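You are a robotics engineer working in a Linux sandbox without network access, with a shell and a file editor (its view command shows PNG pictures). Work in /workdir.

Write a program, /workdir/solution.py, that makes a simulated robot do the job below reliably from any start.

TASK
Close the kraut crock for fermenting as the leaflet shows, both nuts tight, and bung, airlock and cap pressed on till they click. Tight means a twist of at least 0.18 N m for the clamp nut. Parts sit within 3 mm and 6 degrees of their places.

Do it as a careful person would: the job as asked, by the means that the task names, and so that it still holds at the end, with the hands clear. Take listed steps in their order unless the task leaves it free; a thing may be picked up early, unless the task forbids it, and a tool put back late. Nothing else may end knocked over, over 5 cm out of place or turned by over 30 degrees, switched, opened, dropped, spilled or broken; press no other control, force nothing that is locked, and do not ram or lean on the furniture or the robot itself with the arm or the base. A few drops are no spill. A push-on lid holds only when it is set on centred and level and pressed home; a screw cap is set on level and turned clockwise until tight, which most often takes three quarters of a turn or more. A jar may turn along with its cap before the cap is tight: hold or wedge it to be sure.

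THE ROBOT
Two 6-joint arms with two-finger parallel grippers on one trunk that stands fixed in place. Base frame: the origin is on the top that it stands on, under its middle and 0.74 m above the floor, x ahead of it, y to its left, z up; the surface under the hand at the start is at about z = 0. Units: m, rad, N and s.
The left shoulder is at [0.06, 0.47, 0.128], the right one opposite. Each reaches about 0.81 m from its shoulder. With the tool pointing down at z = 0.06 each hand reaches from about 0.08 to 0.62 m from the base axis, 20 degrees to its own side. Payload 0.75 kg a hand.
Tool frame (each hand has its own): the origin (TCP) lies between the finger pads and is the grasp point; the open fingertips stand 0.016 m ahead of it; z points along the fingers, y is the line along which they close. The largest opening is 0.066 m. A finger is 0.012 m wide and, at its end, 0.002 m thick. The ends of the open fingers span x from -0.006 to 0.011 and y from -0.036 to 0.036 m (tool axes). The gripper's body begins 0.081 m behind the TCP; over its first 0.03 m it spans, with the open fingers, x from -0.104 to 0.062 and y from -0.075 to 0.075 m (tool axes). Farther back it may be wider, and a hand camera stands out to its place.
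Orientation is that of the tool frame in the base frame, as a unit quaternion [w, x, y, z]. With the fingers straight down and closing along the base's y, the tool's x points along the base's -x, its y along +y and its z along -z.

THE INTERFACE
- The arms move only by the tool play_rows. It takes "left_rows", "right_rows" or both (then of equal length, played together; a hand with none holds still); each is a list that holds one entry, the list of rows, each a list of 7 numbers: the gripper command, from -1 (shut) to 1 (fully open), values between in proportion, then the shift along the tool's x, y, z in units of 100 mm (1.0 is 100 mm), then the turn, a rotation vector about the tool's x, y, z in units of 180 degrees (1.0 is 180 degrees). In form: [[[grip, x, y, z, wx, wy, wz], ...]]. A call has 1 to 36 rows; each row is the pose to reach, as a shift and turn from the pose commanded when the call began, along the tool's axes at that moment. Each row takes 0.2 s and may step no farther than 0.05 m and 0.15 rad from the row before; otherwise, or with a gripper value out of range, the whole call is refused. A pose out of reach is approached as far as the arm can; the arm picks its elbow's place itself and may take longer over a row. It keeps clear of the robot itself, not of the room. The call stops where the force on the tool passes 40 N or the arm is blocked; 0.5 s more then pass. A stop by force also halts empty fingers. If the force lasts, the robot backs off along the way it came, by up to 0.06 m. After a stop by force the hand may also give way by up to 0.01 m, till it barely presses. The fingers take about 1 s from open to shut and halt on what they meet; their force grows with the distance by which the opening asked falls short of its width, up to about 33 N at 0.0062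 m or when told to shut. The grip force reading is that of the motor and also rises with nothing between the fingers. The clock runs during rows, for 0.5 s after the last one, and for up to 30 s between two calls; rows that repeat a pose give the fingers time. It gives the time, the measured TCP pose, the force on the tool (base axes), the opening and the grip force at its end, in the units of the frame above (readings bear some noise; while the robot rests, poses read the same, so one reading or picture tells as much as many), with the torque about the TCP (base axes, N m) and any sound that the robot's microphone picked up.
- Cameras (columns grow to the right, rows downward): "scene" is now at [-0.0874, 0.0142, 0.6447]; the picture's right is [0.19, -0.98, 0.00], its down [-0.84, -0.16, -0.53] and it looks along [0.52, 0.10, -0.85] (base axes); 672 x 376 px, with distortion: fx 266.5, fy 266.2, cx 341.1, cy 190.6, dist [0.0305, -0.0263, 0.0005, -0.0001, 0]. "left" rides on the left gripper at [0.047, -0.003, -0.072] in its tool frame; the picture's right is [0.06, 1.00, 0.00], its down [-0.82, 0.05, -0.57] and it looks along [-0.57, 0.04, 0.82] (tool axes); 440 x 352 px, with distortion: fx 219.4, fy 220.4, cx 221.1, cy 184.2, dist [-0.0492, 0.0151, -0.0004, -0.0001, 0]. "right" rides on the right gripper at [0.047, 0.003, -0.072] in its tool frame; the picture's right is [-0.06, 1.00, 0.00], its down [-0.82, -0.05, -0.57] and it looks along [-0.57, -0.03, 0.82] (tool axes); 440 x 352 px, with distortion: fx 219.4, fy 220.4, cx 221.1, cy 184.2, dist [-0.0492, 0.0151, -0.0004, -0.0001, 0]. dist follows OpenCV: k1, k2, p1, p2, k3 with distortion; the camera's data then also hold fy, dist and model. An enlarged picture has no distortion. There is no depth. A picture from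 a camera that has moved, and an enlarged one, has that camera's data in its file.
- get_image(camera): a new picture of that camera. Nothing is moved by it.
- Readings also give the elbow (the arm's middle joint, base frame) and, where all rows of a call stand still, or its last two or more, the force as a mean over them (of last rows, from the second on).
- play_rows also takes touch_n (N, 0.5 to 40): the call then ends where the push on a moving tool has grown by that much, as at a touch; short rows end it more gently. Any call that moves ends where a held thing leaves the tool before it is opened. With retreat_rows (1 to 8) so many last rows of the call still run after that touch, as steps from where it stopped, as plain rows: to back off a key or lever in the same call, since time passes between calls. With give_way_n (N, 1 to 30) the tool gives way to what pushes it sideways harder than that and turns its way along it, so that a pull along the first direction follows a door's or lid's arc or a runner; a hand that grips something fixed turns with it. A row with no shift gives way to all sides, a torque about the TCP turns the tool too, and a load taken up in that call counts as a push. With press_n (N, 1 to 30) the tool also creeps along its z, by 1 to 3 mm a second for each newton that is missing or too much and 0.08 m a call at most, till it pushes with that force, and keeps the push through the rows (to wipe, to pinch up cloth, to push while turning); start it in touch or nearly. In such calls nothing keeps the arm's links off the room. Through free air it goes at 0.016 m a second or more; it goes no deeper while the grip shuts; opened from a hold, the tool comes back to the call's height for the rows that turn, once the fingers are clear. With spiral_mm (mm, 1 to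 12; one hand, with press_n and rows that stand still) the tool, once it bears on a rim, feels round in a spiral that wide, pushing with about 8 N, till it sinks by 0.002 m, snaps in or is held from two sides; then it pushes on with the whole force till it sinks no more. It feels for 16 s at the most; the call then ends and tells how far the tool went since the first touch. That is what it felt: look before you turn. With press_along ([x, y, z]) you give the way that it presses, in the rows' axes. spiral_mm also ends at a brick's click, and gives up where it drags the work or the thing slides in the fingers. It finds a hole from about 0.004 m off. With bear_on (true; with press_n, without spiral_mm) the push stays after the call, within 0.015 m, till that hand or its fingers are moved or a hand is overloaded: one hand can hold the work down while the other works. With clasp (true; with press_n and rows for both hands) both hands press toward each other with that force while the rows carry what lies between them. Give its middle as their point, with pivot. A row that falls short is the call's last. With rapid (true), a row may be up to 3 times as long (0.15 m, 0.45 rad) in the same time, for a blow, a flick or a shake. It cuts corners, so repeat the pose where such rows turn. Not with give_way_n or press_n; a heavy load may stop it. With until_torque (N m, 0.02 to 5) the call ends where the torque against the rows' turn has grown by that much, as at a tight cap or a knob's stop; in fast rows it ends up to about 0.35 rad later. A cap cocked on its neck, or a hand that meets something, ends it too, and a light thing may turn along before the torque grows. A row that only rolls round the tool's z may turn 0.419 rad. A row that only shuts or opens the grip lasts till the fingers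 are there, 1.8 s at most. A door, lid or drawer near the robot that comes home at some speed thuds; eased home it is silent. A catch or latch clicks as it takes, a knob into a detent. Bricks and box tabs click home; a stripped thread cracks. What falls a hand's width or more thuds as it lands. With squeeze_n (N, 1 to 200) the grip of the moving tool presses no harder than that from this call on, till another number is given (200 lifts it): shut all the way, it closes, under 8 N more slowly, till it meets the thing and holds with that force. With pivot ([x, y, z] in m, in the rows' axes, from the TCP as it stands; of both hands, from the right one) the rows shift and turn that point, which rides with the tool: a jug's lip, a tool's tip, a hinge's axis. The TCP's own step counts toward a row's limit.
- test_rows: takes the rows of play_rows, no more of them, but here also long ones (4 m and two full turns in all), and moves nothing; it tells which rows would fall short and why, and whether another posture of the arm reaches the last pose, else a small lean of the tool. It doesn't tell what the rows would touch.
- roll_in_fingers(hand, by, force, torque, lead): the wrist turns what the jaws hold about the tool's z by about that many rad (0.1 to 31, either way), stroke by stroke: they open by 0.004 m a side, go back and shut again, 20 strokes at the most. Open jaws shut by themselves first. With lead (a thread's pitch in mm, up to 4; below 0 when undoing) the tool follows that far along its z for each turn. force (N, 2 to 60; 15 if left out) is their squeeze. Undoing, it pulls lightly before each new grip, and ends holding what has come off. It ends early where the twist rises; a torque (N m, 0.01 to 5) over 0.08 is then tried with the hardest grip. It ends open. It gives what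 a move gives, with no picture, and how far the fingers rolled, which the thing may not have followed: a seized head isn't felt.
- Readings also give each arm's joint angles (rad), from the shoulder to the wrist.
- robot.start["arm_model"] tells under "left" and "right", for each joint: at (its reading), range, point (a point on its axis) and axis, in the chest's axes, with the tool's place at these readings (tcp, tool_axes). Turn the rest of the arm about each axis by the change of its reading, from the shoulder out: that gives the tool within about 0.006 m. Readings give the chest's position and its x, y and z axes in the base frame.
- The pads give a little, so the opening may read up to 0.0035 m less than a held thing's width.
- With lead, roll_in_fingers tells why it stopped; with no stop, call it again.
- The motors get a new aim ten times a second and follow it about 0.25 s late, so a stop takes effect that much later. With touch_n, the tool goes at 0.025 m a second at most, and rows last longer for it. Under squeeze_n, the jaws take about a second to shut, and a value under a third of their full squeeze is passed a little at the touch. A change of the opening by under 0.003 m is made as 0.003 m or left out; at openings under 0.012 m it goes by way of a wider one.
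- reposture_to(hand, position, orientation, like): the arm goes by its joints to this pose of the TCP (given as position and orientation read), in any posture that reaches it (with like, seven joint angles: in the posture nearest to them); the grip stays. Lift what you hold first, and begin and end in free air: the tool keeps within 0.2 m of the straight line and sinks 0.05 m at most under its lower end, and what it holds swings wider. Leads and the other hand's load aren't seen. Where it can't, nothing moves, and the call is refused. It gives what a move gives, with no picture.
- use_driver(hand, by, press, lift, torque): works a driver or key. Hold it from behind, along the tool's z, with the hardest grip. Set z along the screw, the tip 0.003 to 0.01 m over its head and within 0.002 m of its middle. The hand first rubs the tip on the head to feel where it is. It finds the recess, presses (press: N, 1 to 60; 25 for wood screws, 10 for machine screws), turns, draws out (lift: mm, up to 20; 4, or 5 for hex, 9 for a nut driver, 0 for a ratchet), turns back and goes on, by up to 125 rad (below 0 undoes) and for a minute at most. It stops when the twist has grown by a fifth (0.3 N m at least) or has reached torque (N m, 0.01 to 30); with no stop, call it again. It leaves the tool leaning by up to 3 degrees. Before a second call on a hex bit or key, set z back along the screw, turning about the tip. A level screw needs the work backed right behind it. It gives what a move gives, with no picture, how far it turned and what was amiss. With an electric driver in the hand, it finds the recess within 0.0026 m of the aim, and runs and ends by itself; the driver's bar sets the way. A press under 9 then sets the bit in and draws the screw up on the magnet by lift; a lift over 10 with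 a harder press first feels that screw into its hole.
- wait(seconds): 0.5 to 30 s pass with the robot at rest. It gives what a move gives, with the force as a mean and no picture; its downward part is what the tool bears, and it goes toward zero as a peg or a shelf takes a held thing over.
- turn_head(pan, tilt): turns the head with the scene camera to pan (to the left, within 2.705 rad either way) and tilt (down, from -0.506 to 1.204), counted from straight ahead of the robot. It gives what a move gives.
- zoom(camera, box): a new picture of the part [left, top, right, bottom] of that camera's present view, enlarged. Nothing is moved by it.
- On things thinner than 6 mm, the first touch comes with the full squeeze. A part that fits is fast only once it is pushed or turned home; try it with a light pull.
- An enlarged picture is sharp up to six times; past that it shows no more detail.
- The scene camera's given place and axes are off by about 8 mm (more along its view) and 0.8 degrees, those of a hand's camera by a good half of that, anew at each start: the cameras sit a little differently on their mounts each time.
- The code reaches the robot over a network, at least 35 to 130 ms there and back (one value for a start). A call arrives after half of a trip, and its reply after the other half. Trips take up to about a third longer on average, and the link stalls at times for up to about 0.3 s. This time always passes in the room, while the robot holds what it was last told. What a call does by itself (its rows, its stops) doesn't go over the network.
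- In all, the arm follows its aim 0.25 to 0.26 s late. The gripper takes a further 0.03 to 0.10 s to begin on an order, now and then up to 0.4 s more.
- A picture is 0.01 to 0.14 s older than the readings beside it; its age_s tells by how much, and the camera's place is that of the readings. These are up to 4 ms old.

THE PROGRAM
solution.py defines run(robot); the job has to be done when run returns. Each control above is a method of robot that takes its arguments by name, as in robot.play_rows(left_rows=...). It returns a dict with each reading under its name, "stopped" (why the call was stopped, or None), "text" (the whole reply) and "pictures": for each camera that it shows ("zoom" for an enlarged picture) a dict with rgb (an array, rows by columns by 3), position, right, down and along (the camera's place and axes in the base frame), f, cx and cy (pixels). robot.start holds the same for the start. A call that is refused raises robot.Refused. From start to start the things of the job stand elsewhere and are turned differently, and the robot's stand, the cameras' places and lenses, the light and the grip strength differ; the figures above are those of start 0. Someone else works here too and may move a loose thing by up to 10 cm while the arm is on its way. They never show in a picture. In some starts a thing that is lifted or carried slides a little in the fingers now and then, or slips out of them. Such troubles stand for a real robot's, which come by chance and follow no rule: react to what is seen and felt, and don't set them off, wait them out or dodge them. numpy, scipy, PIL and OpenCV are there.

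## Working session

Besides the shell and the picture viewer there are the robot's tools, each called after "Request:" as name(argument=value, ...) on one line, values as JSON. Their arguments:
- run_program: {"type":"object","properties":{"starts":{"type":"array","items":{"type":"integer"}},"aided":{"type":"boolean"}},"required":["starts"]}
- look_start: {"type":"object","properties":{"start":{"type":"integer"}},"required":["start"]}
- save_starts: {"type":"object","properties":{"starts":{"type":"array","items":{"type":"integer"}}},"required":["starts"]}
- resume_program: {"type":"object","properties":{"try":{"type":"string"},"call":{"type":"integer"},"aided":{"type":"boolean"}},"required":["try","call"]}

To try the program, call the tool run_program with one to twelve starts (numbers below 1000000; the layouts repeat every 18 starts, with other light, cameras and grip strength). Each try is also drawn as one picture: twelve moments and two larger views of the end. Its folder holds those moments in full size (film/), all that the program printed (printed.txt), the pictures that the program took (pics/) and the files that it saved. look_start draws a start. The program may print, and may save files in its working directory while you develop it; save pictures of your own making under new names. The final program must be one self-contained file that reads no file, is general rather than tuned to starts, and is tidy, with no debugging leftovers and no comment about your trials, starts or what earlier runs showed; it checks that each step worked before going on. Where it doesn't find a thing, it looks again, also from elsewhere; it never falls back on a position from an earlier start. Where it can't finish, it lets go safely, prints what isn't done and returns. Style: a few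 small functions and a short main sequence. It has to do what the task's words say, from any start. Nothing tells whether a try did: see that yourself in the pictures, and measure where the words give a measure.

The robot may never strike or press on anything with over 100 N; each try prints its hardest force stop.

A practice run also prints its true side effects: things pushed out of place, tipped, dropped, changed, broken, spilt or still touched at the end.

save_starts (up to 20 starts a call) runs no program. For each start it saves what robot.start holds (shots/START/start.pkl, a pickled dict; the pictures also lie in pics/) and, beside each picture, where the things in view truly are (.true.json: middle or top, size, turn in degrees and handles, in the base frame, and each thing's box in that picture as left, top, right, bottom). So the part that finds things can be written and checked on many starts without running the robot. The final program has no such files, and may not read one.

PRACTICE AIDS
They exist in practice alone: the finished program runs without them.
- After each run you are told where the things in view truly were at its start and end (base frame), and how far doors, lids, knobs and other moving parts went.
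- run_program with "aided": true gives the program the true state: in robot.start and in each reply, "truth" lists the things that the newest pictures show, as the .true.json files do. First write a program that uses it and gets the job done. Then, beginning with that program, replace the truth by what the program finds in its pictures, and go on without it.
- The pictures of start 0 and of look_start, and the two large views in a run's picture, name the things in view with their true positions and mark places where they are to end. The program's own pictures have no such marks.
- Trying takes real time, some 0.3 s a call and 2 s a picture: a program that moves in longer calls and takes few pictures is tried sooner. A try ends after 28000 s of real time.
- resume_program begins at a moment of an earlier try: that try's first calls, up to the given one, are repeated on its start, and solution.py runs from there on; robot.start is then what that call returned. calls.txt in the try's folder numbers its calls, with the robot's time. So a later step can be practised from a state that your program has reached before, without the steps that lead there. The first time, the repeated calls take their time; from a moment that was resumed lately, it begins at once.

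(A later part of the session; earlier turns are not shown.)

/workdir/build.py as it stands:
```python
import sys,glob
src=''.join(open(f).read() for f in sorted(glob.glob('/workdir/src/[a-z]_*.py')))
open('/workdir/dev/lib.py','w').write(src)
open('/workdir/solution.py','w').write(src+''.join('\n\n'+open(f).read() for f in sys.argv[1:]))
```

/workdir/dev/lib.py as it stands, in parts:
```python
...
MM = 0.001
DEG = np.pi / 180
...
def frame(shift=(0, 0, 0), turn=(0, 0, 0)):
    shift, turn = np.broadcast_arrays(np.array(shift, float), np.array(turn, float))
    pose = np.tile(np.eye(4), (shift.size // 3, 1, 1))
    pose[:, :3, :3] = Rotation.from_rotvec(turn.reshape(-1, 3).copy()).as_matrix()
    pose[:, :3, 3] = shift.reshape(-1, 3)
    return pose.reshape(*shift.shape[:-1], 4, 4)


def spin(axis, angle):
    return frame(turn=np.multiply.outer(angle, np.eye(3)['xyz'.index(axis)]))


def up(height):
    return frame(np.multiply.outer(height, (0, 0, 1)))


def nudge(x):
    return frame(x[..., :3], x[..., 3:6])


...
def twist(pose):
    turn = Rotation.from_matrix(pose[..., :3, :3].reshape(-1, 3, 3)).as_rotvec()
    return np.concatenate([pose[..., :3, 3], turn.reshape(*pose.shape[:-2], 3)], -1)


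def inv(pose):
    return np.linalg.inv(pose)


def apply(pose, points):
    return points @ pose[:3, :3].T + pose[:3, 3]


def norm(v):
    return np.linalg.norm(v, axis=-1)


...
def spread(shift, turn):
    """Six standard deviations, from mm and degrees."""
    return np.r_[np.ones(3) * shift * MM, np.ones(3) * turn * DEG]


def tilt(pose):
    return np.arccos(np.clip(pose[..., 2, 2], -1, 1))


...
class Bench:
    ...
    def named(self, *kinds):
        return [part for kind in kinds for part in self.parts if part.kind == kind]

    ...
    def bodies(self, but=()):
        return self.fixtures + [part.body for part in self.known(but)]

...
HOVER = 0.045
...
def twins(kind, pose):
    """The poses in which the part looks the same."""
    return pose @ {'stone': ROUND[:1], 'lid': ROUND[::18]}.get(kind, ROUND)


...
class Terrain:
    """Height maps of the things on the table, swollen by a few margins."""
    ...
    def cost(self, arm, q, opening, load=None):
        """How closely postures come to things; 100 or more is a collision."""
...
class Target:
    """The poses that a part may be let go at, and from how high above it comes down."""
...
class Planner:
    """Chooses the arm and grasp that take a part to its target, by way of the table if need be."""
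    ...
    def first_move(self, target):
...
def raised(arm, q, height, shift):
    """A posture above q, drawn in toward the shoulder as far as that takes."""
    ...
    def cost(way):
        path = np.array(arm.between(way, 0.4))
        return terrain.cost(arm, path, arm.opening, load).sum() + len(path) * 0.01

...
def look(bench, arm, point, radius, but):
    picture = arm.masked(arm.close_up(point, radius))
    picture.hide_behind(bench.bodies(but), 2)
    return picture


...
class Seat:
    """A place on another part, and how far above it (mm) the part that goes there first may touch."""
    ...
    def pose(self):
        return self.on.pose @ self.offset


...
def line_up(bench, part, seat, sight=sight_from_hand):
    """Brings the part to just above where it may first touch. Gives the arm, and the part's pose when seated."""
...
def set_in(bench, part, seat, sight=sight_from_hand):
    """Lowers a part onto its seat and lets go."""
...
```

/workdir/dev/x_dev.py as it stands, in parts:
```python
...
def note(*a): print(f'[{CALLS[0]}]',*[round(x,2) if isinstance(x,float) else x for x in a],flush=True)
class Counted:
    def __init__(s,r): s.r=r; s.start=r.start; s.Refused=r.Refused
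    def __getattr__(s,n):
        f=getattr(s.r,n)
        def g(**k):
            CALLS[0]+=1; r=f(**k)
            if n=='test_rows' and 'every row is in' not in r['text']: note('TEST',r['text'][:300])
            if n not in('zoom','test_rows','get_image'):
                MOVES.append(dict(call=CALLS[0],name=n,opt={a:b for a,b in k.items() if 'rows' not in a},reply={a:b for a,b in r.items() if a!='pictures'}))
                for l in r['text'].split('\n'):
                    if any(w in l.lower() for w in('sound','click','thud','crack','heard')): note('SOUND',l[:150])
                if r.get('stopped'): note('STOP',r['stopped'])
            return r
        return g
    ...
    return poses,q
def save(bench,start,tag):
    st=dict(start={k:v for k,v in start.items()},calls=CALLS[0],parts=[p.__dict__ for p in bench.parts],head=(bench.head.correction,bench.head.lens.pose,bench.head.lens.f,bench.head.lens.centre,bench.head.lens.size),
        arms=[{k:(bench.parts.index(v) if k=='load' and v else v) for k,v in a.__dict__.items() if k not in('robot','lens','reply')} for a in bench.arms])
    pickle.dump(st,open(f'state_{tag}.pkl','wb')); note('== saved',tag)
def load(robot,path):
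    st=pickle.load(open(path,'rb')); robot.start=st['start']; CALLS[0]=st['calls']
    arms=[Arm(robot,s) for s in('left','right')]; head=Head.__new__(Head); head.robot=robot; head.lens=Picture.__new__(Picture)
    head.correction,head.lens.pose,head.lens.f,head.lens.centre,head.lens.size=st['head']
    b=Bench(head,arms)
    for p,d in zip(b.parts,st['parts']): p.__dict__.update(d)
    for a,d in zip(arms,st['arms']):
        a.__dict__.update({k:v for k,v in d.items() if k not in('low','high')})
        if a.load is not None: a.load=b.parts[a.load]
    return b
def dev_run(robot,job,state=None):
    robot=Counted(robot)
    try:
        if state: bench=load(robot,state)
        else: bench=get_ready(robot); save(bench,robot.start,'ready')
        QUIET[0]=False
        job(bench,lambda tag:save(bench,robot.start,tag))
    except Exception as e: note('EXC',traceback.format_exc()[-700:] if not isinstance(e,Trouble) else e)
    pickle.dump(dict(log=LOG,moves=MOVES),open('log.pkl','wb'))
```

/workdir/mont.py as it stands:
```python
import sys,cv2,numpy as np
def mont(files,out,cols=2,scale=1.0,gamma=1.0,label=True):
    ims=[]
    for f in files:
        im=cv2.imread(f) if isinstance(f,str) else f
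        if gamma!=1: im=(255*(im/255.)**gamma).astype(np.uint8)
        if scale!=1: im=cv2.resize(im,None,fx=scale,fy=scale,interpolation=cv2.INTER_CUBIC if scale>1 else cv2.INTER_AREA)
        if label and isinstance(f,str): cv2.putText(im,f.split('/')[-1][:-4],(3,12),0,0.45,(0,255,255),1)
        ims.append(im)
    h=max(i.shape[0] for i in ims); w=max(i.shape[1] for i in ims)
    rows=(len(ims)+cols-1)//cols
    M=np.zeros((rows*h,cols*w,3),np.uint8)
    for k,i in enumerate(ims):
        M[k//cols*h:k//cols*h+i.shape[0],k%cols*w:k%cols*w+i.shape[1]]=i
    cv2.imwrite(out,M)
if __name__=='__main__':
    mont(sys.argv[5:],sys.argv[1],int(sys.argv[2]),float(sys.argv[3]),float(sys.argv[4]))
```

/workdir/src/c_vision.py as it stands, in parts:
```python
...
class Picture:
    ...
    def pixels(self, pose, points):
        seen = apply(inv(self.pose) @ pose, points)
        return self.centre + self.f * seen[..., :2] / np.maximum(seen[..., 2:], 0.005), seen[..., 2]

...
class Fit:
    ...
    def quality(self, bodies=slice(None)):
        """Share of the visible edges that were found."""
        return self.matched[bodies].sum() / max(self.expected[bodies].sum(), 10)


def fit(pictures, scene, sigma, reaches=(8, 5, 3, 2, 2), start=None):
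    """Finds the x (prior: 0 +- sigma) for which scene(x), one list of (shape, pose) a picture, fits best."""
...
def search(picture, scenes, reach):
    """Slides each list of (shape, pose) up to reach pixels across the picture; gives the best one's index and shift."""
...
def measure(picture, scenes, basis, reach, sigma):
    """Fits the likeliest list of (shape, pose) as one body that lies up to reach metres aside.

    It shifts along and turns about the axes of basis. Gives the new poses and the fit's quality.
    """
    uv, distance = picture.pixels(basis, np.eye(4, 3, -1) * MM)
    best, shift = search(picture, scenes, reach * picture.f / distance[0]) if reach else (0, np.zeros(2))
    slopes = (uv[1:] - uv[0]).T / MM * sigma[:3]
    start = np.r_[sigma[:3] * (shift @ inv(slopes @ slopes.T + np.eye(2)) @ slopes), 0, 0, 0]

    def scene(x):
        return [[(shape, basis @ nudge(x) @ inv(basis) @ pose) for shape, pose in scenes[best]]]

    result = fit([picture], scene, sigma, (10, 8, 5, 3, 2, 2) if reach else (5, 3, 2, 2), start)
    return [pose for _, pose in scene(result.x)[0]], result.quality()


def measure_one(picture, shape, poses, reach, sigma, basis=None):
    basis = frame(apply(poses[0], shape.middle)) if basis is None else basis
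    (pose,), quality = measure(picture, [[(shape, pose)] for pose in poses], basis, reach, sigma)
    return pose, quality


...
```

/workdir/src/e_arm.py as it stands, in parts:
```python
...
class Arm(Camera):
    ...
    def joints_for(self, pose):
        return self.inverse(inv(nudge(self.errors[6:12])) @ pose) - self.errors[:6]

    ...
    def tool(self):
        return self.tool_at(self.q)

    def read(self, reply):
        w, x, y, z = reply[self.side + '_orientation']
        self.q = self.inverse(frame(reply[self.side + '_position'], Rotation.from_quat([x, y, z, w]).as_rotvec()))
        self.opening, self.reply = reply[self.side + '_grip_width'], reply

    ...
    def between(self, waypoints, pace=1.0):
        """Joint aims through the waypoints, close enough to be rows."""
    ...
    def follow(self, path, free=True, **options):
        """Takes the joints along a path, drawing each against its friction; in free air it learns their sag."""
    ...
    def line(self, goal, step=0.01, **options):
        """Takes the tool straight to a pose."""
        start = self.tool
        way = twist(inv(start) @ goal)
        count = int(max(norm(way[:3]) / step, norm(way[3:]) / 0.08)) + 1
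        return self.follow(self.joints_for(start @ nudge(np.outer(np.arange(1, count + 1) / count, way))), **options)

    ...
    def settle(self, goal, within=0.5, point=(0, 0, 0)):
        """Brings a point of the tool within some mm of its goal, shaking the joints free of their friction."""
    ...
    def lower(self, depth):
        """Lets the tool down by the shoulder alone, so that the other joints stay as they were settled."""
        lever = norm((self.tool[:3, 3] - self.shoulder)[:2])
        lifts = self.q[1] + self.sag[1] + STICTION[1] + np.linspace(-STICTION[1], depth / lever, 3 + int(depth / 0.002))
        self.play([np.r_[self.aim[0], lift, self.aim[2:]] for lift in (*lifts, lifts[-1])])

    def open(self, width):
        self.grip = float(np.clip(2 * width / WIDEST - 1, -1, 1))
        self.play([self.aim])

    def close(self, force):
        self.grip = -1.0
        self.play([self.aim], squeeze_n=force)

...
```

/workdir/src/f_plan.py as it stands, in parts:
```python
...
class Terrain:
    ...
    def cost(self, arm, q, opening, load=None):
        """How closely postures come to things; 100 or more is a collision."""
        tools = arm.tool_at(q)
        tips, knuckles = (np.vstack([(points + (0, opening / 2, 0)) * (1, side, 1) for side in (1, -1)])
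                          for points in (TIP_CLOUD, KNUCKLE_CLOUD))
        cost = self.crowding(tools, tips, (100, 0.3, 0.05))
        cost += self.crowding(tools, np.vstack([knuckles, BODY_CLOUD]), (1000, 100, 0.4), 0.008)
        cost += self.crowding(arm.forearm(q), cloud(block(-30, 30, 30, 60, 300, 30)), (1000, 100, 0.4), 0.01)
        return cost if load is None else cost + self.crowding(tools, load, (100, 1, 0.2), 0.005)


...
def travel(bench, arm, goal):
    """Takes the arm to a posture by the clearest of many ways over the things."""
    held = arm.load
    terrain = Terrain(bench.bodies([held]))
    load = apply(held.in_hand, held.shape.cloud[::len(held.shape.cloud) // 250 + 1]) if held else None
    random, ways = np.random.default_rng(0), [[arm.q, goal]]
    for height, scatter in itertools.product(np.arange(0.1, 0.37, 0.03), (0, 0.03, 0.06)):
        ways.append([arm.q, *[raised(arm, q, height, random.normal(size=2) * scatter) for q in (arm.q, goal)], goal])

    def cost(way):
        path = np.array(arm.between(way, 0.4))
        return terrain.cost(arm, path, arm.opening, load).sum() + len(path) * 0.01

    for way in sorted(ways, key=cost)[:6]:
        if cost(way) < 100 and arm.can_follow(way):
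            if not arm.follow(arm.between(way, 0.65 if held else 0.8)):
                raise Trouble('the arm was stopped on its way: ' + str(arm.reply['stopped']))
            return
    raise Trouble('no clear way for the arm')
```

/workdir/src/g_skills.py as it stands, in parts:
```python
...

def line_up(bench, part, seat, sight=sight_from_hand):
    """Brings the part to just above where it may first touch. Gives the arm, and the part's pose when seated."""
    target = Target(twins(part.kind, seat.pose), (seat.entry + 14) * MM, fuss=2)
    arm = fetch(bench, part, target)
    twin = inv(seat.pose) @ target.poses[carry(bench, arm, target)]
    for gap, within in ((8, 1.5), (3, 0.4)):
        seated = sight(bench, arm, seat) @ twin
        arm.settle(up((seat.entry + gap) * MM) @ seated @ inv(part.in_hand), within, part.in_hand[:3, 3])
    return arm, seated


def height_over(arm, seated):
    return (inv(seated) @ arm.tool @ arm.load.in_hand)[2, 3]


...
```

View /workdir/tmp/a.png

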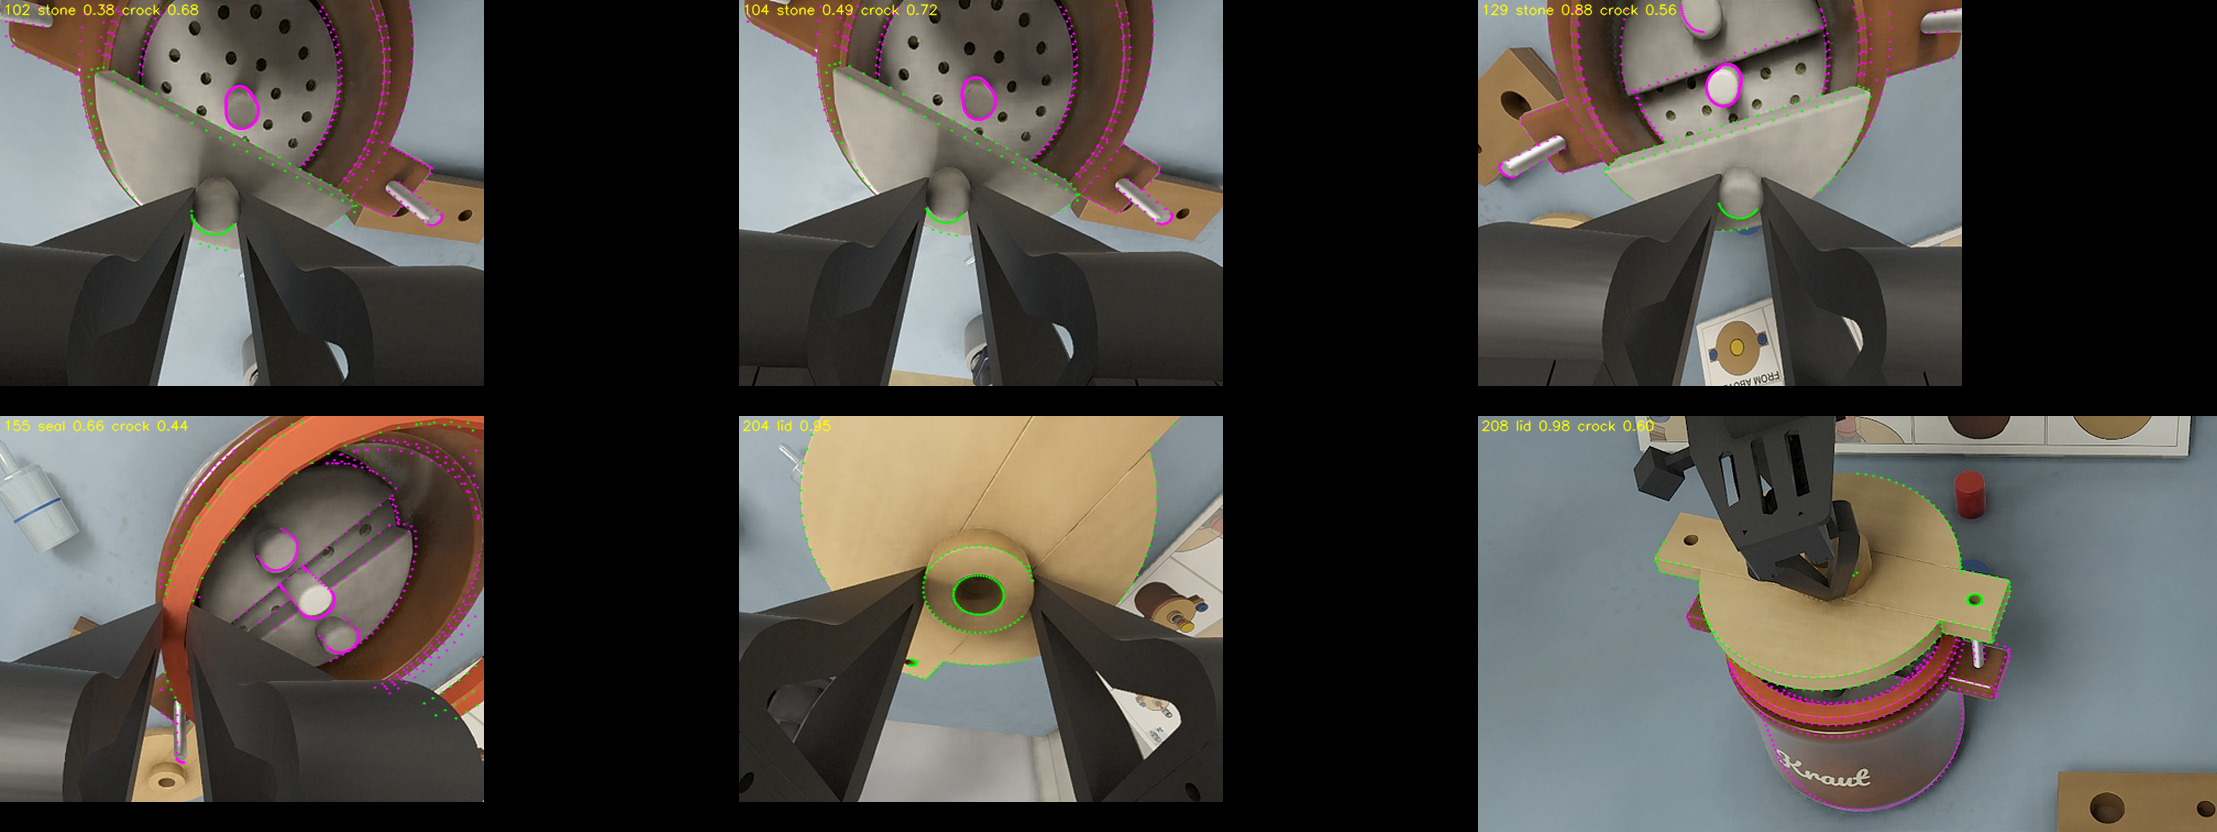

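```bash
cd /workdir && python3 - <<'E'
p='src/c_vision.py'; s=open(p).read()
a=s.index("    uv, distance = picture.pixels(basis"); b=s.index("def measure_one")
s=s[:a]+'''    def fitted(bodies, start):
        def scene(x):
            return [[(shape, basis @ nudge(x) @ inv(basis) @ pose) for shape, pose in bodies]]

        result = fit([picture], scene, sigma, (10, 8, 5, 3, 2, 2) if start.any() else (6, 4, 3, 2, 2), start)
        return [pose for _, pose in scene(result.x)[0]], result.quality()

    uv, distance = picture.pixels(basis, np.eye(4, 3, -1) * MM)
    best, shift = search(picture, scenes, reach * picture.f / distance[0])
    slopes = (uv[1:] - uv[0]).T / MM * sigma[:3]
    start = np.r_[sigma[:3] * (shift @ inv(slopes @ slopes.T + np.eye(2)) @ slopes), 0, 0, 0]
    return max(fitted(scenes[0], np.zeros(6)), fitted(scenes[best], start), key=lambda found: found[1])


'''+s[b:]
open(p,'w').write(s)
E
cat > dev/x_t.py <<'E'
def status(arm,seat,tag):
    r=arm.reply; s=arm.side
    note(tag,'dev',twist(inv(seat)@arm.tool@NUT[0])/spread(1,1),'F',np.array(r[s+'_force']),'M',r[s+'_moment'],'w',r[s+'_grip_width'],'lag',(arm.aim-arm.q-arm.sag)*1e3)
NUT=[None]
def job(bench,save):
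    c=bench.crock; nut=bench.named('nut')[0]
    x=min((.08,-.08),key=lambda x:norm(apply(c.pose,np.array([x,0,0]))-bench.arms[0].shoulder))
    seat=Seat(c,frame((x,0,.1487)),0)
    arm,seated=line_up(bench,nut,seat); NUT[0]=nut.in_hand; save('over')
    status(arm,seated,'over')
    for d in (.006,.004):
        arm.lower(d); status(arm,seated,'lower')
    def turn(angle,sink,**k):
        T=arm.tool; n=int(abs(angle)/.12)+1; t=np.arange(1,n+1)/n
        arm.follow(arm.joints_for(seated@spin('z',-angle*t)@up(-sink*t)@inv(seated)@T),free=False,**k)
    note('q',arm.q*57.3)
    turn(1.5,.002,until_torque=.25); status(arm,seated,'turn')
    turn(1.0,.001,until_torque=.25); status(arm,seated,'turn')
    save('turned')
    r=arm.robot.roll_in_fingers(hand=arm.side,by=6.28,lead=1.0,torque=.25); arm.read(r); arm.aim=arm.q; print(r['text'][:300].split('clock')[0],r['text'].split('head pan')[1][14:]); status(arm,seated,'rolled')
    arm.grip=0.3; arm.load=None; nut.pose=arm.tool@nut.in_hand
    arm.line(up(.025)@arm.tool)
    pic=look(bench,arm,nut.middle,.04,bench.parts); pose,q=measure_one(pic,nut.shape,[nut.pose],.008,spread([1,1,5],[2,2,1]))
    note('nut',twist(inv(seated)@pose)/spread(1,1))
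def run(robot): dev_run(robot,job,'/workdir/runs/017_start0/state_lid.pkl')
E
python3 build.py dev/x_dev.py dev/x_t.py && python3 -c "import solution"; tail -2 runs/017_start0/calls.txt
```

```text
216 385.0 s play_rows
217 386.8 s play_rows
```

Request:
resume_program(try="017_start0", call=217)

```text
start 0: the program ran to its end; ended at 408 s after 15 calls; force stops 0; side effects: kc nut is still touched; picture: runs/018_start0/film.png
truly, at the start (base frame, m): kraut crock middle [0.299, 0.114, 0.075], turned -105.0 degrees; pressing grid middle [0.235, 0.333, 0.019], turned 171.0 degrees; weight stone middle [0.457, 0.386, 0.016], turned -103.0 degrees; weight stone middle [0.472, 0.165, 0.016], turned 37.0 degrees; rubber seal middle [0.405, 0.564, 0.004], turned 166.0 degrees; crock lid middle [0.376, -0.151, 0.013], turned -91.0 degrees; airlock bell middle [0.497, 0.054, 0.015], turned -60.0 degrees; clamp nut middle [0.069, 0.177, 0.008], turned -13.0 degrees; clamp nut middle [0.422, 0.051, 0.008], turned 4.0 degrees; rubber bung middle [0.267, -0.229, 0.012], turned -174.0 degrees; airlock cup middle [0.155, 0.061, 0.017], turned -36.0 degrees; dust cap middle [0.149, -0.288, 0.006], turned -39.0 degrees; airlock holder middle [0.235, -0.07, 0.012], turned -90.0 degrees; kraut crock leaflet middle [0.644, 0.1, 0.133], turned -90.0 degrees
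truly, at the end (base frame, m): kraut crock middle [0.299, 0.114, 0.075], turned -105.0 degrees; pressing grid middle [0.299, 0.114, 0.094], turned 156.0 degrees; weight stone middle [0.273, 0.121, 0.094], turned 77.0 degrees; weight stone middle [0.329, 0.104, 0.094], turned -102.0 degrees; rubber seal middle [0.3, 0.113, 0.121], turned 99.0 degrees; crock lid middle [0.3, 0.113, 0.162], turned -102.0 degrees; airlock bell middle [0.497, 0.054, 0.015], turned -60.0 degrees; clamp nut middle [0.322, 0.192, 0.169], turned -78.0 degrees; clamp nut middle [0.422, 0.051, 0.008], turned 4.0 degrees; rubber bung middle [0.267, -0.229, 0.012], turned -174.0 degrees; airlock cup middle [0.155, 0.061, 0.017], turned -36.0 degrees; dust cap middle [0.149, -0.288, 0.006], turned -39.0 degrees; airlock holder middle [0.235, -0.07, 0.012], turned -90.0 degrees; kraut crock leaflet middle [0.644, 0.1, 0.133], turned -90.0 degrees
[222]   see nut 0.96 [ 0.6  1.8  0.1  0.   0.  -0. ]
[228]   see nut 0.87 [ 0.3  0.9  0.6  0.5 -3.5  1. ]
[232]   see nut 0.90 [ 0.3 -0.  -0.2 -0.   1.2 -0. ]
[232]   see crock+ 0.34 [-5.7  4.2  0.1  0.  -0.   1.1]
[232] EXC the crock is not where it was
```

```bash
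cd /workdir && python3 - <<'E'
p='dev/x_t.py'; s=open(p).read()
s=s.replace("state_lid.pkl","state_seal.pkl").replace("    c=bench.crock; nut","    set_in(bench,bench.named('lid')[0],Seat(bench.crock,up(.123),25.7),sight_from_head)\n    c=bench.crock; nut")
open(p,'w').write(s)
E
python3 build.py dev/x_dev.py dev/x_t.py && python3 -c "import solution"
```

```text
(no output)
```

Request:
resume_program(try="017_start0", call=164)

```text
start 0: the program ran to its end; ended at 506 s after 82 calls; force stops 0; side effects: none; picture: runs/019_start0/film.png
truly, at the start (base frame, m): kraut crock middle [0.299, 0.114, 0.075], turned -105.0 degrees; pressing grid middle [0.235, 0.333, 0.019], turned 171.0 degrees; weight stone middle [0.457, 0.386, 0.016], turned -103.0 degrees; weight stone middle [0.472, 0.165, 0.016], turned 37.0 degrees; rubber seal middle [0.405, 0.564, 0.004], turned 166.0 degrees; crock lid middle [0.376, -0.151, 0.013], turned -91.0 degrees; airlock bell middle [0.497, 0.054, 0.015], turned -60.0 degrees; clamp nut middle [0.069, 0.177, 0.008], turned -13.0 degrees; clamp nut middle [0.422, 0.051, 0.008], turned 4.0 degrees; rubber bung middle [0.267, -0.229, 0.012], turned -174.0 degrees; airlock cup middle [0.155, 0.061, 0.017], turned -36.0 degrees; dust cap middle [0.149, -0.288, 0.006], turned -39.0 degrees; airlock holder middle [0.235, -0.07, 0.012], turned -90.0 degrees; kraut crock leaflet middle [0.644, 0.1, 0.133], turned -90.0 degrees
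truly, at the end (base frame, m): kraut crock middle [0.299, 0.114, 0.075], turned -105.0 degrees; pressing grid middle [0.299, 0.114, 0.094], turned 156.0 degrees; weight stone middle [0.329, 0.104, 0.094], turned -105.0 degrees; crock lid middle [0.298, 0.114, 0.136], turned -105.0 degrees; airlock bell middle [0.497, 0.054, 0.015], turned -60.0 degrees; clamp nut middle [0.32, 0.191, 0.148], turned 133.0 degrees; clamp nut middle [0.422, 0.051, 0.008], turned 4.0 degrees; rubber bung middle [0.267, -0.229, 0.012], turned -174.0 degrees; airlock cup middle [0.155, 0.061, 0.017], turned -36.0 degrees; dust cap middle [0.149, -0.288, 0.006], turned -39.0 degrees; airlock holder middle [0.235, -0.07, 0.012], turned -90.0 degrees; kraut crock leaflet middle [0.644, 0.1, 0.133], turned -90.0 degrees
[171]   see lid 0.94 [ 0.3 -0.5  0.5  0.1 -0.1  0.1]
[177]   see lid 0.86 [ 0.7  0.9  0.2 -0.3 -0.1  0. ]
[180]   see lid 0.89 [-0.   0.1 -0.   0.1 -0.   0. ]
[194]   see lid 0.98 [ 0.1  0.2  0.8 -0.1  0.  -0.2]
[199]   see lid 0.93 [-0.5  0.8 -1.2 -0.3 -0.  -0.1]
[203]   see lid 0.93 [-0.   0.1  0.   0.1 -0.1 -0.1]
[204]   see lid 0.98 [ 0.9  1.  -0.9 -0.1 -0.1 -0.1]
[204]   see crock+ 0.59 [ 1.1  0.6  1.   0.3  0.2 -0.1]
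[209]   see lid 0.93 [-0.  0.  0.  0. -0.  0.]
[210]   see lid 0.98 [ 0.9  0.8 -0.7 -0.1 -0.  -0.1]
[210]   see crock+ 0.59 [-0.1  0.3  0.5  0.1 -0.  -0. ]
[218] height 3.01 [-0.3 -0.6  3.  -0.4  0.2  0.1]
[225]   see nut 0.96 [ 0.8  1.7  0.1  0.  -0.  -0. ]
[231]   see nut 0.92 [ 0.8  0.9  0.4  0.6 -1.2  0.9]
[235]   see nut 0.93 [-0.2  0.1  0.1 -0.  -3.3 -0. ]
[235]   see crock+ 0.85 [-0.6  0.1 -1.3  0.1  0.1  0.1]
[237]   see nut 0.95 [-0.1 -0.   0.1 -0.   0.3 -0.1]
[237]   see crock+ 0.84 [-0.3 -0.1 -0.3  0.1  0.   0.2]
[239] == saved over
[239] over dev [-0.1 -0.1  3.1 -0.4  0.2 -0.1] F [ 3.3 -3.2 -0.9] M [-0.1, -0.1, -0.01] w 0.03 lag [-1.9  1.2 -1.2  3.8  0.7 -4.7]
[240] lower dev [ 0.4  0.1 -1.  -0.4  0.6 -0.1] F [-4.3  5.4  1.9] M [0.04, -0.07, 0.03] w 0.03 lag [-1.4 24.1 -2.8  2.5  4.5 -4.3]
[241] lower dev [ 0.4 -0.1 -1.2 -0.6  0.7 -0. ] F [-3.5  4.   2.5] M [-0.05, -0.13, -0.02] w 0.03 lag [-2.2 26.8 -2.   5.   3.3 -4. ]
[241] q [-47.5  22.5  74.   -0.5 106.6   4.2]
[242] turn dev [  0.1  -2.7  -1.5   0.1   0.2 -86.3] F [  8.6 -15.5   2.6] M [0.24, 0.22, 0.18] w 0.03 lag [-0.3 -9.   3.  11.4 -1.8  0.4]
[243] turn dev [  -2.4   -2.3    1.7    1.    -0.1 -143.6] F [  9.2 -13.    2.9] M [0.37, 0.17, 0.12] w 0.03 lag [ 2.7 -6.6  6.5 -0.4 -6.8  1.6]
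[243] == saved turned
 , 1.0]
fingers rolled: 0.052
strokes: 3
[244] rolled dev [  2.    3.8  -5.8  10.3 -28.2 173.1] F [2.5 2.5 6.4] M [-0.05, -0.03, 0.01] w 0.06 lag [-0.4 25.3  4.2  2.7 -1.2 -5.6]
[246]   see nut 0.08 [-0.1 -0.1 -0.6  0.  -0.   0. ]
[246] nut [  2.1   3.7  -6.5  10.3 -28.3 173.1]
```

```bash
cd /workdir && python3 - <<'E'
import pickle,numpy as np
np.set_printoptions(suppress=True,precision=3,linewidth=200)
L=pickle.load(open('runs/019_start0/log.pkl','rb'))
for m in L['moves'][-3:-1]:
    print(m['name'],'\n'.join(l for l in m['reply']['text'].split('\n') if not l.startswith(('right','chest','head'))))
E
rm -f tmp/a.png; python3 dev/view.py 019 4 1.1 225 231 237 246r; tail -12 runs/019_start0/calls.txt
```

```text
play_rows clock: 438.3
left_position: [0.3075, 0.1953, 0.1683]
left_orientation: [0.073, 0.97, -0.114, 0.2]
left_force: [9.2, -13.0, 2.9]
left_moment: [0.37, 0.17, 0.12]
left_grip_width: 0.0268
left_grasp_force: 33.2
left_joint angles: [0.941, -0.176, 0.0, 2.032, -0.243, 0.915, -2.323]
left_elbow: [0.0629, 0.4649, 0.434]
left joints allow a turn about the tool's z of: [0.698, -5.411]
roll_in_fingers clock: 504.5
left_position: [0.3144, 0.1936, 0.1603]
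left_orientation: [-0.021, 0.85, -0.473, 0.23]
left_force: [2.5, 2.5, 6.4]
left_mean force: [1.57, 2.37, 6.39]
left_moment: [-0.05, -0.03, 0.01]
left_grip_width: 0.0648
left_grasp_force: 0.0
left_joint angles: [0.948, -0.161, 0.0, 2.053, -0.305, 0.862, -3.054]
left_elbow: [0.066, 0.4609, 0.4341]
fingers rolled: 0.052
strokes: 3
235 419.6 s zoom
236 421.2 s play_rows
237 421.3 s zoom
238 422.9 s play_rows
239 426.5 s play_rows
240 428.5 s play_rows
241 430.3 s play_rows
242 435.7 s play_rows
243 438.3 s play_rows
244 504.5 s roll_in_fingers
245 505.5 s play_rows
246 505.6 s zoom
```

View /workdir/tmp/a.png

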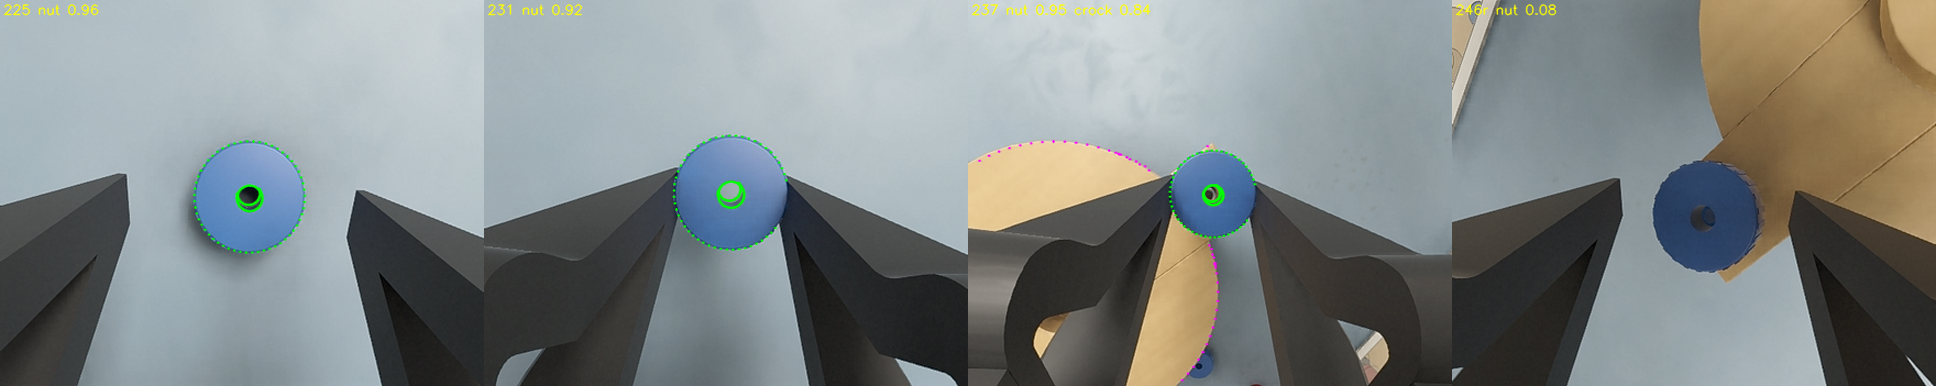

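```bash
cd /workdir && sed -i 's/def line_up(bench, part, seat, sight=sight_from_hand):/def line_up(bench, part, seat, sight=sight_from_hand, fuss=2):/; s/(seat.entry + 14) \* MM, fuss=2)/(seat.entry + 14) * MM, fuss)/' src/g_skills.py && cat > dev/x_t.py <<'E'
def truth(arm,name,near):
    box=[0,0,440,352]; t=arm.robot.zoom(camera=arm.side,box=box).get('truth',[])
    t=[x for x in t if name in x['name'] and norm(np.array(x['centre'][:2])-near[:2])<.04]
    return [(x['centre'],x['yaw'],x['tilt']) for x in t]
def status(arm,seat,tag):
    r=arm.reply; s=arm.side; D=inv(seat)@arm.tool@NUT[0]
    note(tag,'dev',D[:3,3]*1e3,round(np.arctan2(D[1,0],D[0,0])/DEG),'F',np.array(r[s+'_force']),'M',r[s+'_moment'],'lag',(arm.aim-arm.q-arm.sag)*1e3,truth(arm,'nut',seat[:3,3]))
NUT=[None]
def job(bench,save):
    set_in(bench,bench.named('lid')[0],Seat(bench.crock,up(.123),25.7),sight_from_head)
    c=bench.crock; nut=bench.named('nut')[0]
    x=min((.08,-.08),key=lambda x:norm(apply(c.pose,np.array([x,0,0]))-bench.arms[0].shoulder))
    seat=Seat(c,frame((x,0,.1487)),0)
    arm,seated=line_up(bench,nut,seat,fuss=10); NUT[0]=nut.in_hand; save('over')
    QUIET[0]=True
    status(arm,seated,'over')
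    for d in (.006,.012):
        arm.lower(d); status(arm,seated,'lower')
    T0=seated@up(height_over(arm,seated))@inv(nut.in_hand)
    def turn(a0,a1,sink,**k):
        n=int(abs(a1-a0)/.12)+1; t=np.arange(1,n+1)/n; z=height_over(arm,seated)
        arm.follow(arm.joints_for(seated@spin('z',-(a0+(a1-a0)*t))@up(z-sink*t)@inv(nut.in_hand)),free=False,**k)
    note('q',arm.q*57.3)
    turn(0,1.5,.003,until_torque=.25); status(arm,seated,'turn')
    for k in range(9):
        arm.open(.042); status(arm,seated,'open')
        turn(1.5,-1.0,0); arm.settle(seated@spin('z',1.0)@up(height_over(arm,seated))@inv(nut.in_hand),.7)
        arm.close(30); turn(-1,1.5,.002,until_torque=.25); status(arm,seated,'turn')
        if arm.reply['stopped']: break
    arm.open(.042); arm.line(up(.025)@arm.tool); status(arm,seated,'end')
def run(robot): dev_run(robot,job,'/workdir/runs/017_start0/state_seal.pkl')
E
python3 build.py dev/x_dev.py dev/x_t.py && python3 -c "import solution"
```

```text
(no output)
```

Request:
resume_program(try="017_start0", call=164, aided=true)

```text
start 0: the program ran to its end; ended at 427 s after 74 calls; force stops 0; side effects: none; picture: runs/020_start0/film.png
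truly, at the start (base frame, m): kraut crock middle [0.299, 0.114, 0.075], turned -105.0 degrees; pressing grid middle [0.235, 0.333, 0.019], turned 171.0 degrees; weight stone middle [0.457, 0.386, 0.016], turned -103.0 degrees; weight stone middle [0.472, 0.165, 0.016], turned 37.0 degrees; rubber seal middle [0.405, 0.564, 0.004], turned 166.0 degrees; crock lid middle [0.376, -0.151, 0.013], turned -91.0 degrees; airlock bell middle [0.497, 0.054, 0.015], turned -60.0 degrees; clamp nut middle [0.069, 0.177, 0.008], turned -13.0 degrees; clamp nut middle [0.422, 0.051, 0.008], turned 4.0 degrees; rubber bung middle [0.267, -0.229, 0.012], turned -174.0 degrees; airlock cup middle [0.155, 0.061, 0.017], turned -36.0 degrees; dust cap middle [0.149, -0.288, 0.006], turned -39.0 degrees; airlock holder middle [0.235, -0.07, 0.012], turned -90.0 degrees; kraut crock leaflet middle [0.644, 0.1, 0.133], turned -90.0 degrees
truly, at the end (base frame, m): kraut crock middle [0.299, 0.114, 0.075], turned -105.0 degrees; pressing grid middle [0.299, 0.114, 0.094], turned 156.0 degrees; weight stone middle [0.273, 0.121, 0.094], turned 77.0 degrees; weight stone middle [0.329, 0.104, 0.094], turned -105.0 degrees; rubber seal middle [0.3, 0.114, 0.121], turned 99.0 degrees; crock lid middle [0.299, 0.113, 0.138], turned -105.0 degrees; clamp nut middle [0.405, 0.003, 0.008], turned 17.0 degrees; clamp nut middle [0.422, 0.051, 0.008], turned 4.0 degrees; rubber bung middle [0.267, -0.229, 0.012], turned -174.0 degrees; airlock cup middle [0.155, 0.061, 0.017], turned -36.0 degrees; dust cap middle [0.149, -0.288, 0.006], turned -39.0 degrees; airlock holder middle [0.235, -0.07, 0.012], turned -90.0 degrees; kraut crock leaflet middle [0.644, 0.1, 0.133], turned -90.0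 degrees
[171]   see lid 0.94 [ 0.3 -0.2  0.6  0.1 -0.1  0.1]
[177]   see lid 0.87 [ 1.   0.9  0.  -0.3 -0.   0.1]
[180]   see lid 0.89 [-0.   0.2 -0.   0.1 -0.   0. ]
[194]   see lid 0.99 [ 1.1 -0.5  1.  -0.1 -0.  -0.3]
[200]   see lid 0.94 [ 0.8  0.8 -0.5 -0.4 -0.2 -0.7]
[204]   see lid 0.96 [ 0.3  0.1  2.3 -0.3 -0.1 -2.9]
[205]   see lid 0.98 [ 0.7  0.9 -0.8 -0.  -0.1 -0. ]
[205]   see crock+ 0.61 [ 1.1  0.7  1.2  0.3  0.1 -0.1]
[208]   see lid 0.96 [-0.  -0.   0.  -0.   0.  -0.1]
[209]   see lid 0.97 [ 0.9  1.1 -0.7 -0.  -0.1 -0.1]
[209]   see crock+ 0.59 [-0.2  0.5  0.9  0.1 -0.1  0. ]
[216] height 2.4 [-1.8 -1.5  2.4 -0.2  0.4  0.1]
[223]   see nut 0.95 [ 0.7  1.7  0.   0.  -0.  -0. ]
[229]   see nut 0.91 [ 0.1  0.9  0.5  0.3 -3.6  0.7]
[233]   see nut 0.91 [ 0.1  0.1 -0.3 -0.1  0.5 -0.2]
[238] EXC no clear way for the arm
```

```bash
cd /workdir && python3 - <<'E'
p='dev/x_dev.py'; s=open(p).read()
s=s.replace("    except Exception as e: note('EXC',traceback.format_exc()[-700:] if not isinstance(e,Trouble) else e)\n","    except Exception as e:\n        note('EXC',traceback.format_exc()[-700:] if not isinstance(e,Trouble) else (e,[f.name for f in traceback.extract_tb(e.__traceback__)][2:]))\n        save(bench,robot.start,'exc')\n")
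open(p,'w').write(s)
E
cat > tmp/d1.py <<'E'
import sys; sys.path.insert(0,'dev')
from util import *
exec(open('dev/x_dev.py').read().split('def dev_run')[0].split('def save')[0].split('class Counted')[0]); src=open('dev/x_dev.py').read(); exec(src[src.index('def load('):src.index('def dev_run')])
np.set_printoptions(precision=3)
class R: pass
b=load(R(),'runs/017_start0/state_lid.pkl'); L=pickle.load(open('runs/020_start0/log.pkl','rb'))
for m in L['moves'][-8:]: print(m['call'],m.get('side'),m['tool'][:3,3] if 'tool' in m else '',m.get('q'))
a=b.arms[0]; a.q=[m for m in L['moves'] if m.get('side')=='left'][-1]['q']; nut=b.named('nut')[0]; nut.pose=frame((.405,.003,0))
T=Terrain(b.bodies()); print(T.cost(a,a.q[None],.042), np.pi-tilt(a.tool))
m=Planner(b,nut).first_move(Target(twins('nut',b.crock.pose@frame((-.08,0,.1487))),.014,10)); print(m.arm.side,m.cost)
q=m.arm.joints_for(up(HOVER)@nut.pose@m.grasp); print(q,T.cost(m.arm,q[None],.042))
for h in (.1,.2,.3): print(T.cost(a,np.array(a.between([a.q,raised(a,a.q,h,(0,0)),raised(a,q,h,(0,0)),q],.4)),.042))
E
python3 tmp/d1.py
```

```text
228 left [0.082 0.181 0.063] [-1.271 -0.059  2.268 -0.457  0.977 -1.273]
231 None  None
232 left [0.416 0.004 0.058] [-0.765  0.938  0.682 -0.456  1.533 -1.516]
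234 left [0.415 0.003 0.022] [-0.771  0.964  0.751 -0.45   1.444 -1.477]
235 left [0.415 0.003 0.019] [-0.77   0.963  0.763 -0.454  1.433 -1.473]
236 left [0.413 0.005 0.017] [-0.77   0.968  0.761 -0.454  1.446 -1.474]
237 left [0.411 0.007 0.054] [-0.77   0.947  0.679 -0.452  1.558 -1.526]
238 left [0.411 0.007 0.055] [-0.77   0.948  0.675 -0.452  1.561 -1.526]
[100.] 0.4043864453588992
left 0.5684038408556471
[-0.92   0.907  0.664 -0.053  1.549  0.417] [0.]
[100.  100.    0.4   0.4   0.4   0.4   0.4   0.4   0.4   0.4   0.4   0.4   0.4   0.4   0.4   0.4   0.4   0.4   0.4   0.4   0.4   0.4   0.4   0.4   0.4   0.4   0.4   0.4   0.4   0.4   0.4   0.4   0.4
   0.4   0.4   0.4   0.4   0.4   0.4   0.4   0.4   0.4   0.4   0.4   0.4   0.4   0.4   0.4   0. ]
[100.     0.4    0.4    0.4    0.4    0.05   0.05   0.     0.     0.     0.     0.     0.     0.     0.     0.     0.     0.     0.     0.     0.     0.     0.     0.     0.     0.     0.     0.
   0.     0.     0.     0.     0.     0.     0.     0.     0.     0.     0.     0.     0.     0.     0.     0.     0.     0.     0.     0.     0.     0.     0.     0.     0.     0.     0.     0.
   0.     0.     0.     0.4    0.4    0.  ]
[100.    0.4   0.4   0.4   0.    0.    0.    0.    0.    0.    0.    0.    0.    0.    0.    0.    0.    0.    0.    0.    0.    0.    0.    0.    0.    0.    0.    0.    0.    0.    0.    0.    0.
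   0.    0.    0.    0.    0.    0.    0.    0.    0.    0.    0.    0.    0.    0.    0.    0.    0.    0.    0.    0.    0.    0.    0.    0.    0.    0.    0.    0.    0.    0.    0.    0.    0.
   0.    0.    0.    0.    0.    0.    0.    0.    0.4   0.4   0. ]
```

```bash
cd /workdir && python3 - <<'E'
p='src/f_plan.py'; s=open(p).read()
s=s.replace("(1000, 100, 0.4), 0.008)","(100, 5, 0.4), 0.008)").replace("(1000, 100, 0.4), 0.01)","(100, 5, 0.4), 0.01)")
s=s.replace("        return terrain.cost(arm, path, arm.opening, load).sum() + len(path) * 0.01","        costs = terrain.cost(arm, path, arm.opening, load)\n        return np.where(costs < 100, costs, 1e4).sum() + len(path) * 0.01")
s=s.replace("if cost(way) < 100 and","if cost(way) < 1e4 and")
open(p,'w').write(s)
p='dev/x_t.py'; s=open(p).read()
s=s.replace("    set_in(bench,bench.named('lid')[0],Seat(bench.crock,up(.123),25.7),sight_from_head)\n","""    def tr(): note('truth',[(t['name'][-4:],t['centre'],t['foot_top_z'],t['tilt']) for t in bench.arms[0].robot.zoom(camera='scene',box=[0,0,672,376]).get('truth',[]) if t['name'][-4:] in('seal',' lid')])
    QUIET[0]=True; tr()
    set_in(bench,bench.named('lid')[0],Seat(bench.crock,up(.123),25.7),sight_from_head); tr()
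""").replace("    arm.open(.042); arm.line(up(.025)@arm.tool); status(arm,seated,'end')","    arm.open(.042); arm.line(up(.025)@arm.tool); status(arm,seated,'end'); tr()")
open(p,'w').write(s)
E
python3 build.py dev/x_dev.py dev/x_t.py && python3 -c "import solution"
```

```text
(no output)
```

Request:
resume_program(try="017_start0", call=164, aided=true)

```text
start 0: the program ran to its end; ended at 662 s after 193 calls; force stops 0; side effects: none; picture: runs/021_start0/film.png
truly, at the start (base frame, m): kraut crock middle [0.299, 0.114, 0.075], turned -105.0 degrees; pressing grid middle [0.235, 0.333, 0.019], turned 171.0 degrees; weight stone middle [0.457, 0.386, 0.016], turned -103.0 degrees; weight stone middle [0.472, 0.165, 0.016], turned 37.0 degrees; rubber seal middle [0.405, 0.564, 0.004], turned 166.0 degrees; crock lid middle [0.376, -0.151, 0.013], turned -91.0 degrees; airlock bell middle [0.497, 0.054, 0.015], turned -60.0 degrees; clamp nut middle [0.069, 0.177, 0.008], turned -13.0 degrees; clamp nut middle [0.422, 0.051, 0.008], turned 4.0 degrees; rubber bung middle [0.267, -0.229, 0.012], turned -174.0 degrees; airlock cup middle [0.155, 0.061, 0.017], turned -36.0 degrees; dust cap middle [0.149, -0.288, 0.006], turned -39.0 degrees; airlock holder middle [0.235, -0.07, 0.012], turned -90.0 degrees; kraut crock leaflet middle [0.644, 0.1, 0.133], turned -90.0 degrees
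truly, at the end (base frame, m): kraut crock middle [0.3, 0.114, 0.075], turned -106.0 degrees; pressing grid middle [0.301, 0.115, 0.094], turned 154.0 degrees; weight stone middle [0.275, 0.122, 0.094], turned 76.0 degrees; weight stone middle [0.33, 0.104, 0.094], turned -106.0 degrees; rubber seal middle [0.301, 0.115, 0.119], turned 98.0 degrees; crock lid middle [0.3, 0.114, 0.136], turned -106.0 degrees; airlock bell middle [0.497, 0.054, 0.015], turned -60.0 degrees; clamp nut middle [0.323, 0.191, 0.145], turned 115.0 degrees; clamp nut middle [0.422, 0.051, 0.008], turned 4.0 degrees; rubber bung middle [0.267, -0.229, 0.012], turned -174.0 degrees; airlock cup middle [0.155, 0.061, 0.017], turned -36.0 degrees; dust cap middle [0.149, -0.288, 0.006], turned -39.0 degrees; airlock holder middle [0.235, -0.07, 0.012], turned -90.0 degrees; kraut crock leaflet middle [0.644, 0.1, 0.133], turned -90.0 degrees
 0)]
[286] open dev [ -0.1  -0.3 -10.4] -86 F [ 12.5 -12.4   2.8] M [0.19, 0.27, 0.01] lag [  0.2 -17.3   8.4  -0.9  -7.7   6.4] [([0.321, 0.191, 0.147], 41.0, 0)]
[293] turn dev [  0.3  -1.7 -10.6] -86 F [ 13.7 -11.8   5.1] M [0.57, 0.31, 0.02] lag [ -4.  -16.    8.8   1.   -3.9   4.2] [([0.321, 0.191, 0.147], -102.0, 0)]
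[295] open dev [ -0.8  -0.7 -10.5] -86 F [ 10.6 -10.7   2.3] M [0.05, -0.08, 0.04] lag [ -1.6 -14.3   7.    3.6  -2.4   1.6] [([0.321, 0.191, 0.147], -101.0, 0)]
[303] turn dev [ 0.5 -2.1 -9.7] -86 F [ 15.  -11.5   2.4] M [0.24, 0.34, 0.05] lag [ -2.2 -17.   10.4  -3.7  -5.   11.7] [([0.322, 0.191, 0.147], 115.0, 0)]
[305] open dev [ -0.   -1.3 -10.1] -86 F [ 8.6 -8.2 -0.8] M [-0.18, -0.29, -0.01] lag [ -2.1 -16.9   9.3   0.3  -5.2   8.2] [([0.322, 0.191, 0.147], 115.0, 0)]
[314] turn dev [ 0.5 -1.9 -9.1] -86 F [ 15.7 -14.5   4.2] M [0.33, 0.48, 0.06] lag [ -4.5 -16.2   9.1   1.   -3.9   3.9] [([0.322, 0.191, 0.146], -29.0, 0)]
[316] open dev [-0.2 -1.  -9.7] -86 F [ 9.4 -8.1 -0.9] M [-0.14, -0.21, 0.0] lag [ -4.1 -16.4   7.2   5.   -3.1  -1.1] [([0.322, 0.191, 0.146], -29.0, 0)]
[324] turn dev [ 0.9 -2.6 -9.8] -86 F [ 14.3 -12.    4.6] M [0.2, 0.33, 0.07] lag [ -3.9 -17.6  11.6  -3.6  -5.7   9.1] [([0.322, 0.191, 0.146], -174.0, 0)]
[326] open dev [ -0.2  -1.5 -10.3] -86 F [ 10.6 -10.5   1.7] M [0.02, -0.06, 0.07] lag [ -2.2 -17.8  10.5   0.3  -5.5   6.3] [([0.322, 0.191, 0.146], -174.0, 0)]
[332] turn dev [ 1.8 -3.  -9.9] -86 F [12.9 -9.7  1.1] M [0.12, 0.27, 0.09] lag [ -6.1 -14.1   7.5  -4.2  -0.7   7.7] [([0.322, 0.191, 0.145], 43.0, 0)]
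[334] open dev [  0.2  -1.2 -10.8] -86 F [ 12.3 -11.    2.5] M [0.12, 0.01, 0.01] lag [ -2.1 -13.4   3.8  -0.3   1.1   6.3] [([0.322, 0.191, 0.145], 43.0, 0)]
[342] turn dev [  1.3  -3.1 -10.5] -86 F [ 16.  -12.6   5.2] M [0.36, 0.54, 0.06] lag [ -6.2 -15.9   8.5  -2.3  -0.5   9. ] [([0.322, 0.191, 0.145], -101.0, 0)]
[344] open dev [ -0.1  -1.2 -11.3] -86 F [ 11.9 -11.5   2.4] M [0.07, 0.02, -0.02] lag [ -2.6 -14.8   4.3   1.7   1.3   0.8] [([0.322, 0.191, 0.145], -101.0, 0)]
[353] turn dev [  2.   -3.3 -11. ] -86 F [ 15.7 -11.2   2.1] M [0.31, 0.4, 0.07] lag [ -5.6 -15.7   8.   -6.8  -0.9   8.8] [([0.323, 0.191, 0.145], 115.0, 0)]
[356] end dev [-0.1  1.8 11.6] -86 F [ 0.   0.2 -8.6] M [-0.25, -0.35, -0.01] lag [  1.  -16.8  -8.9  -0.1   6.4   5. ] [([0.323, 0.191, 0.145], 115.0, 0)]
[357] truth [('seal', [0.301, 0.115, 0.119], [0.115, 0.123], 0), (' lid', [0.3, 0.114, 0.136], [0.123, 0.149], 0)]
```

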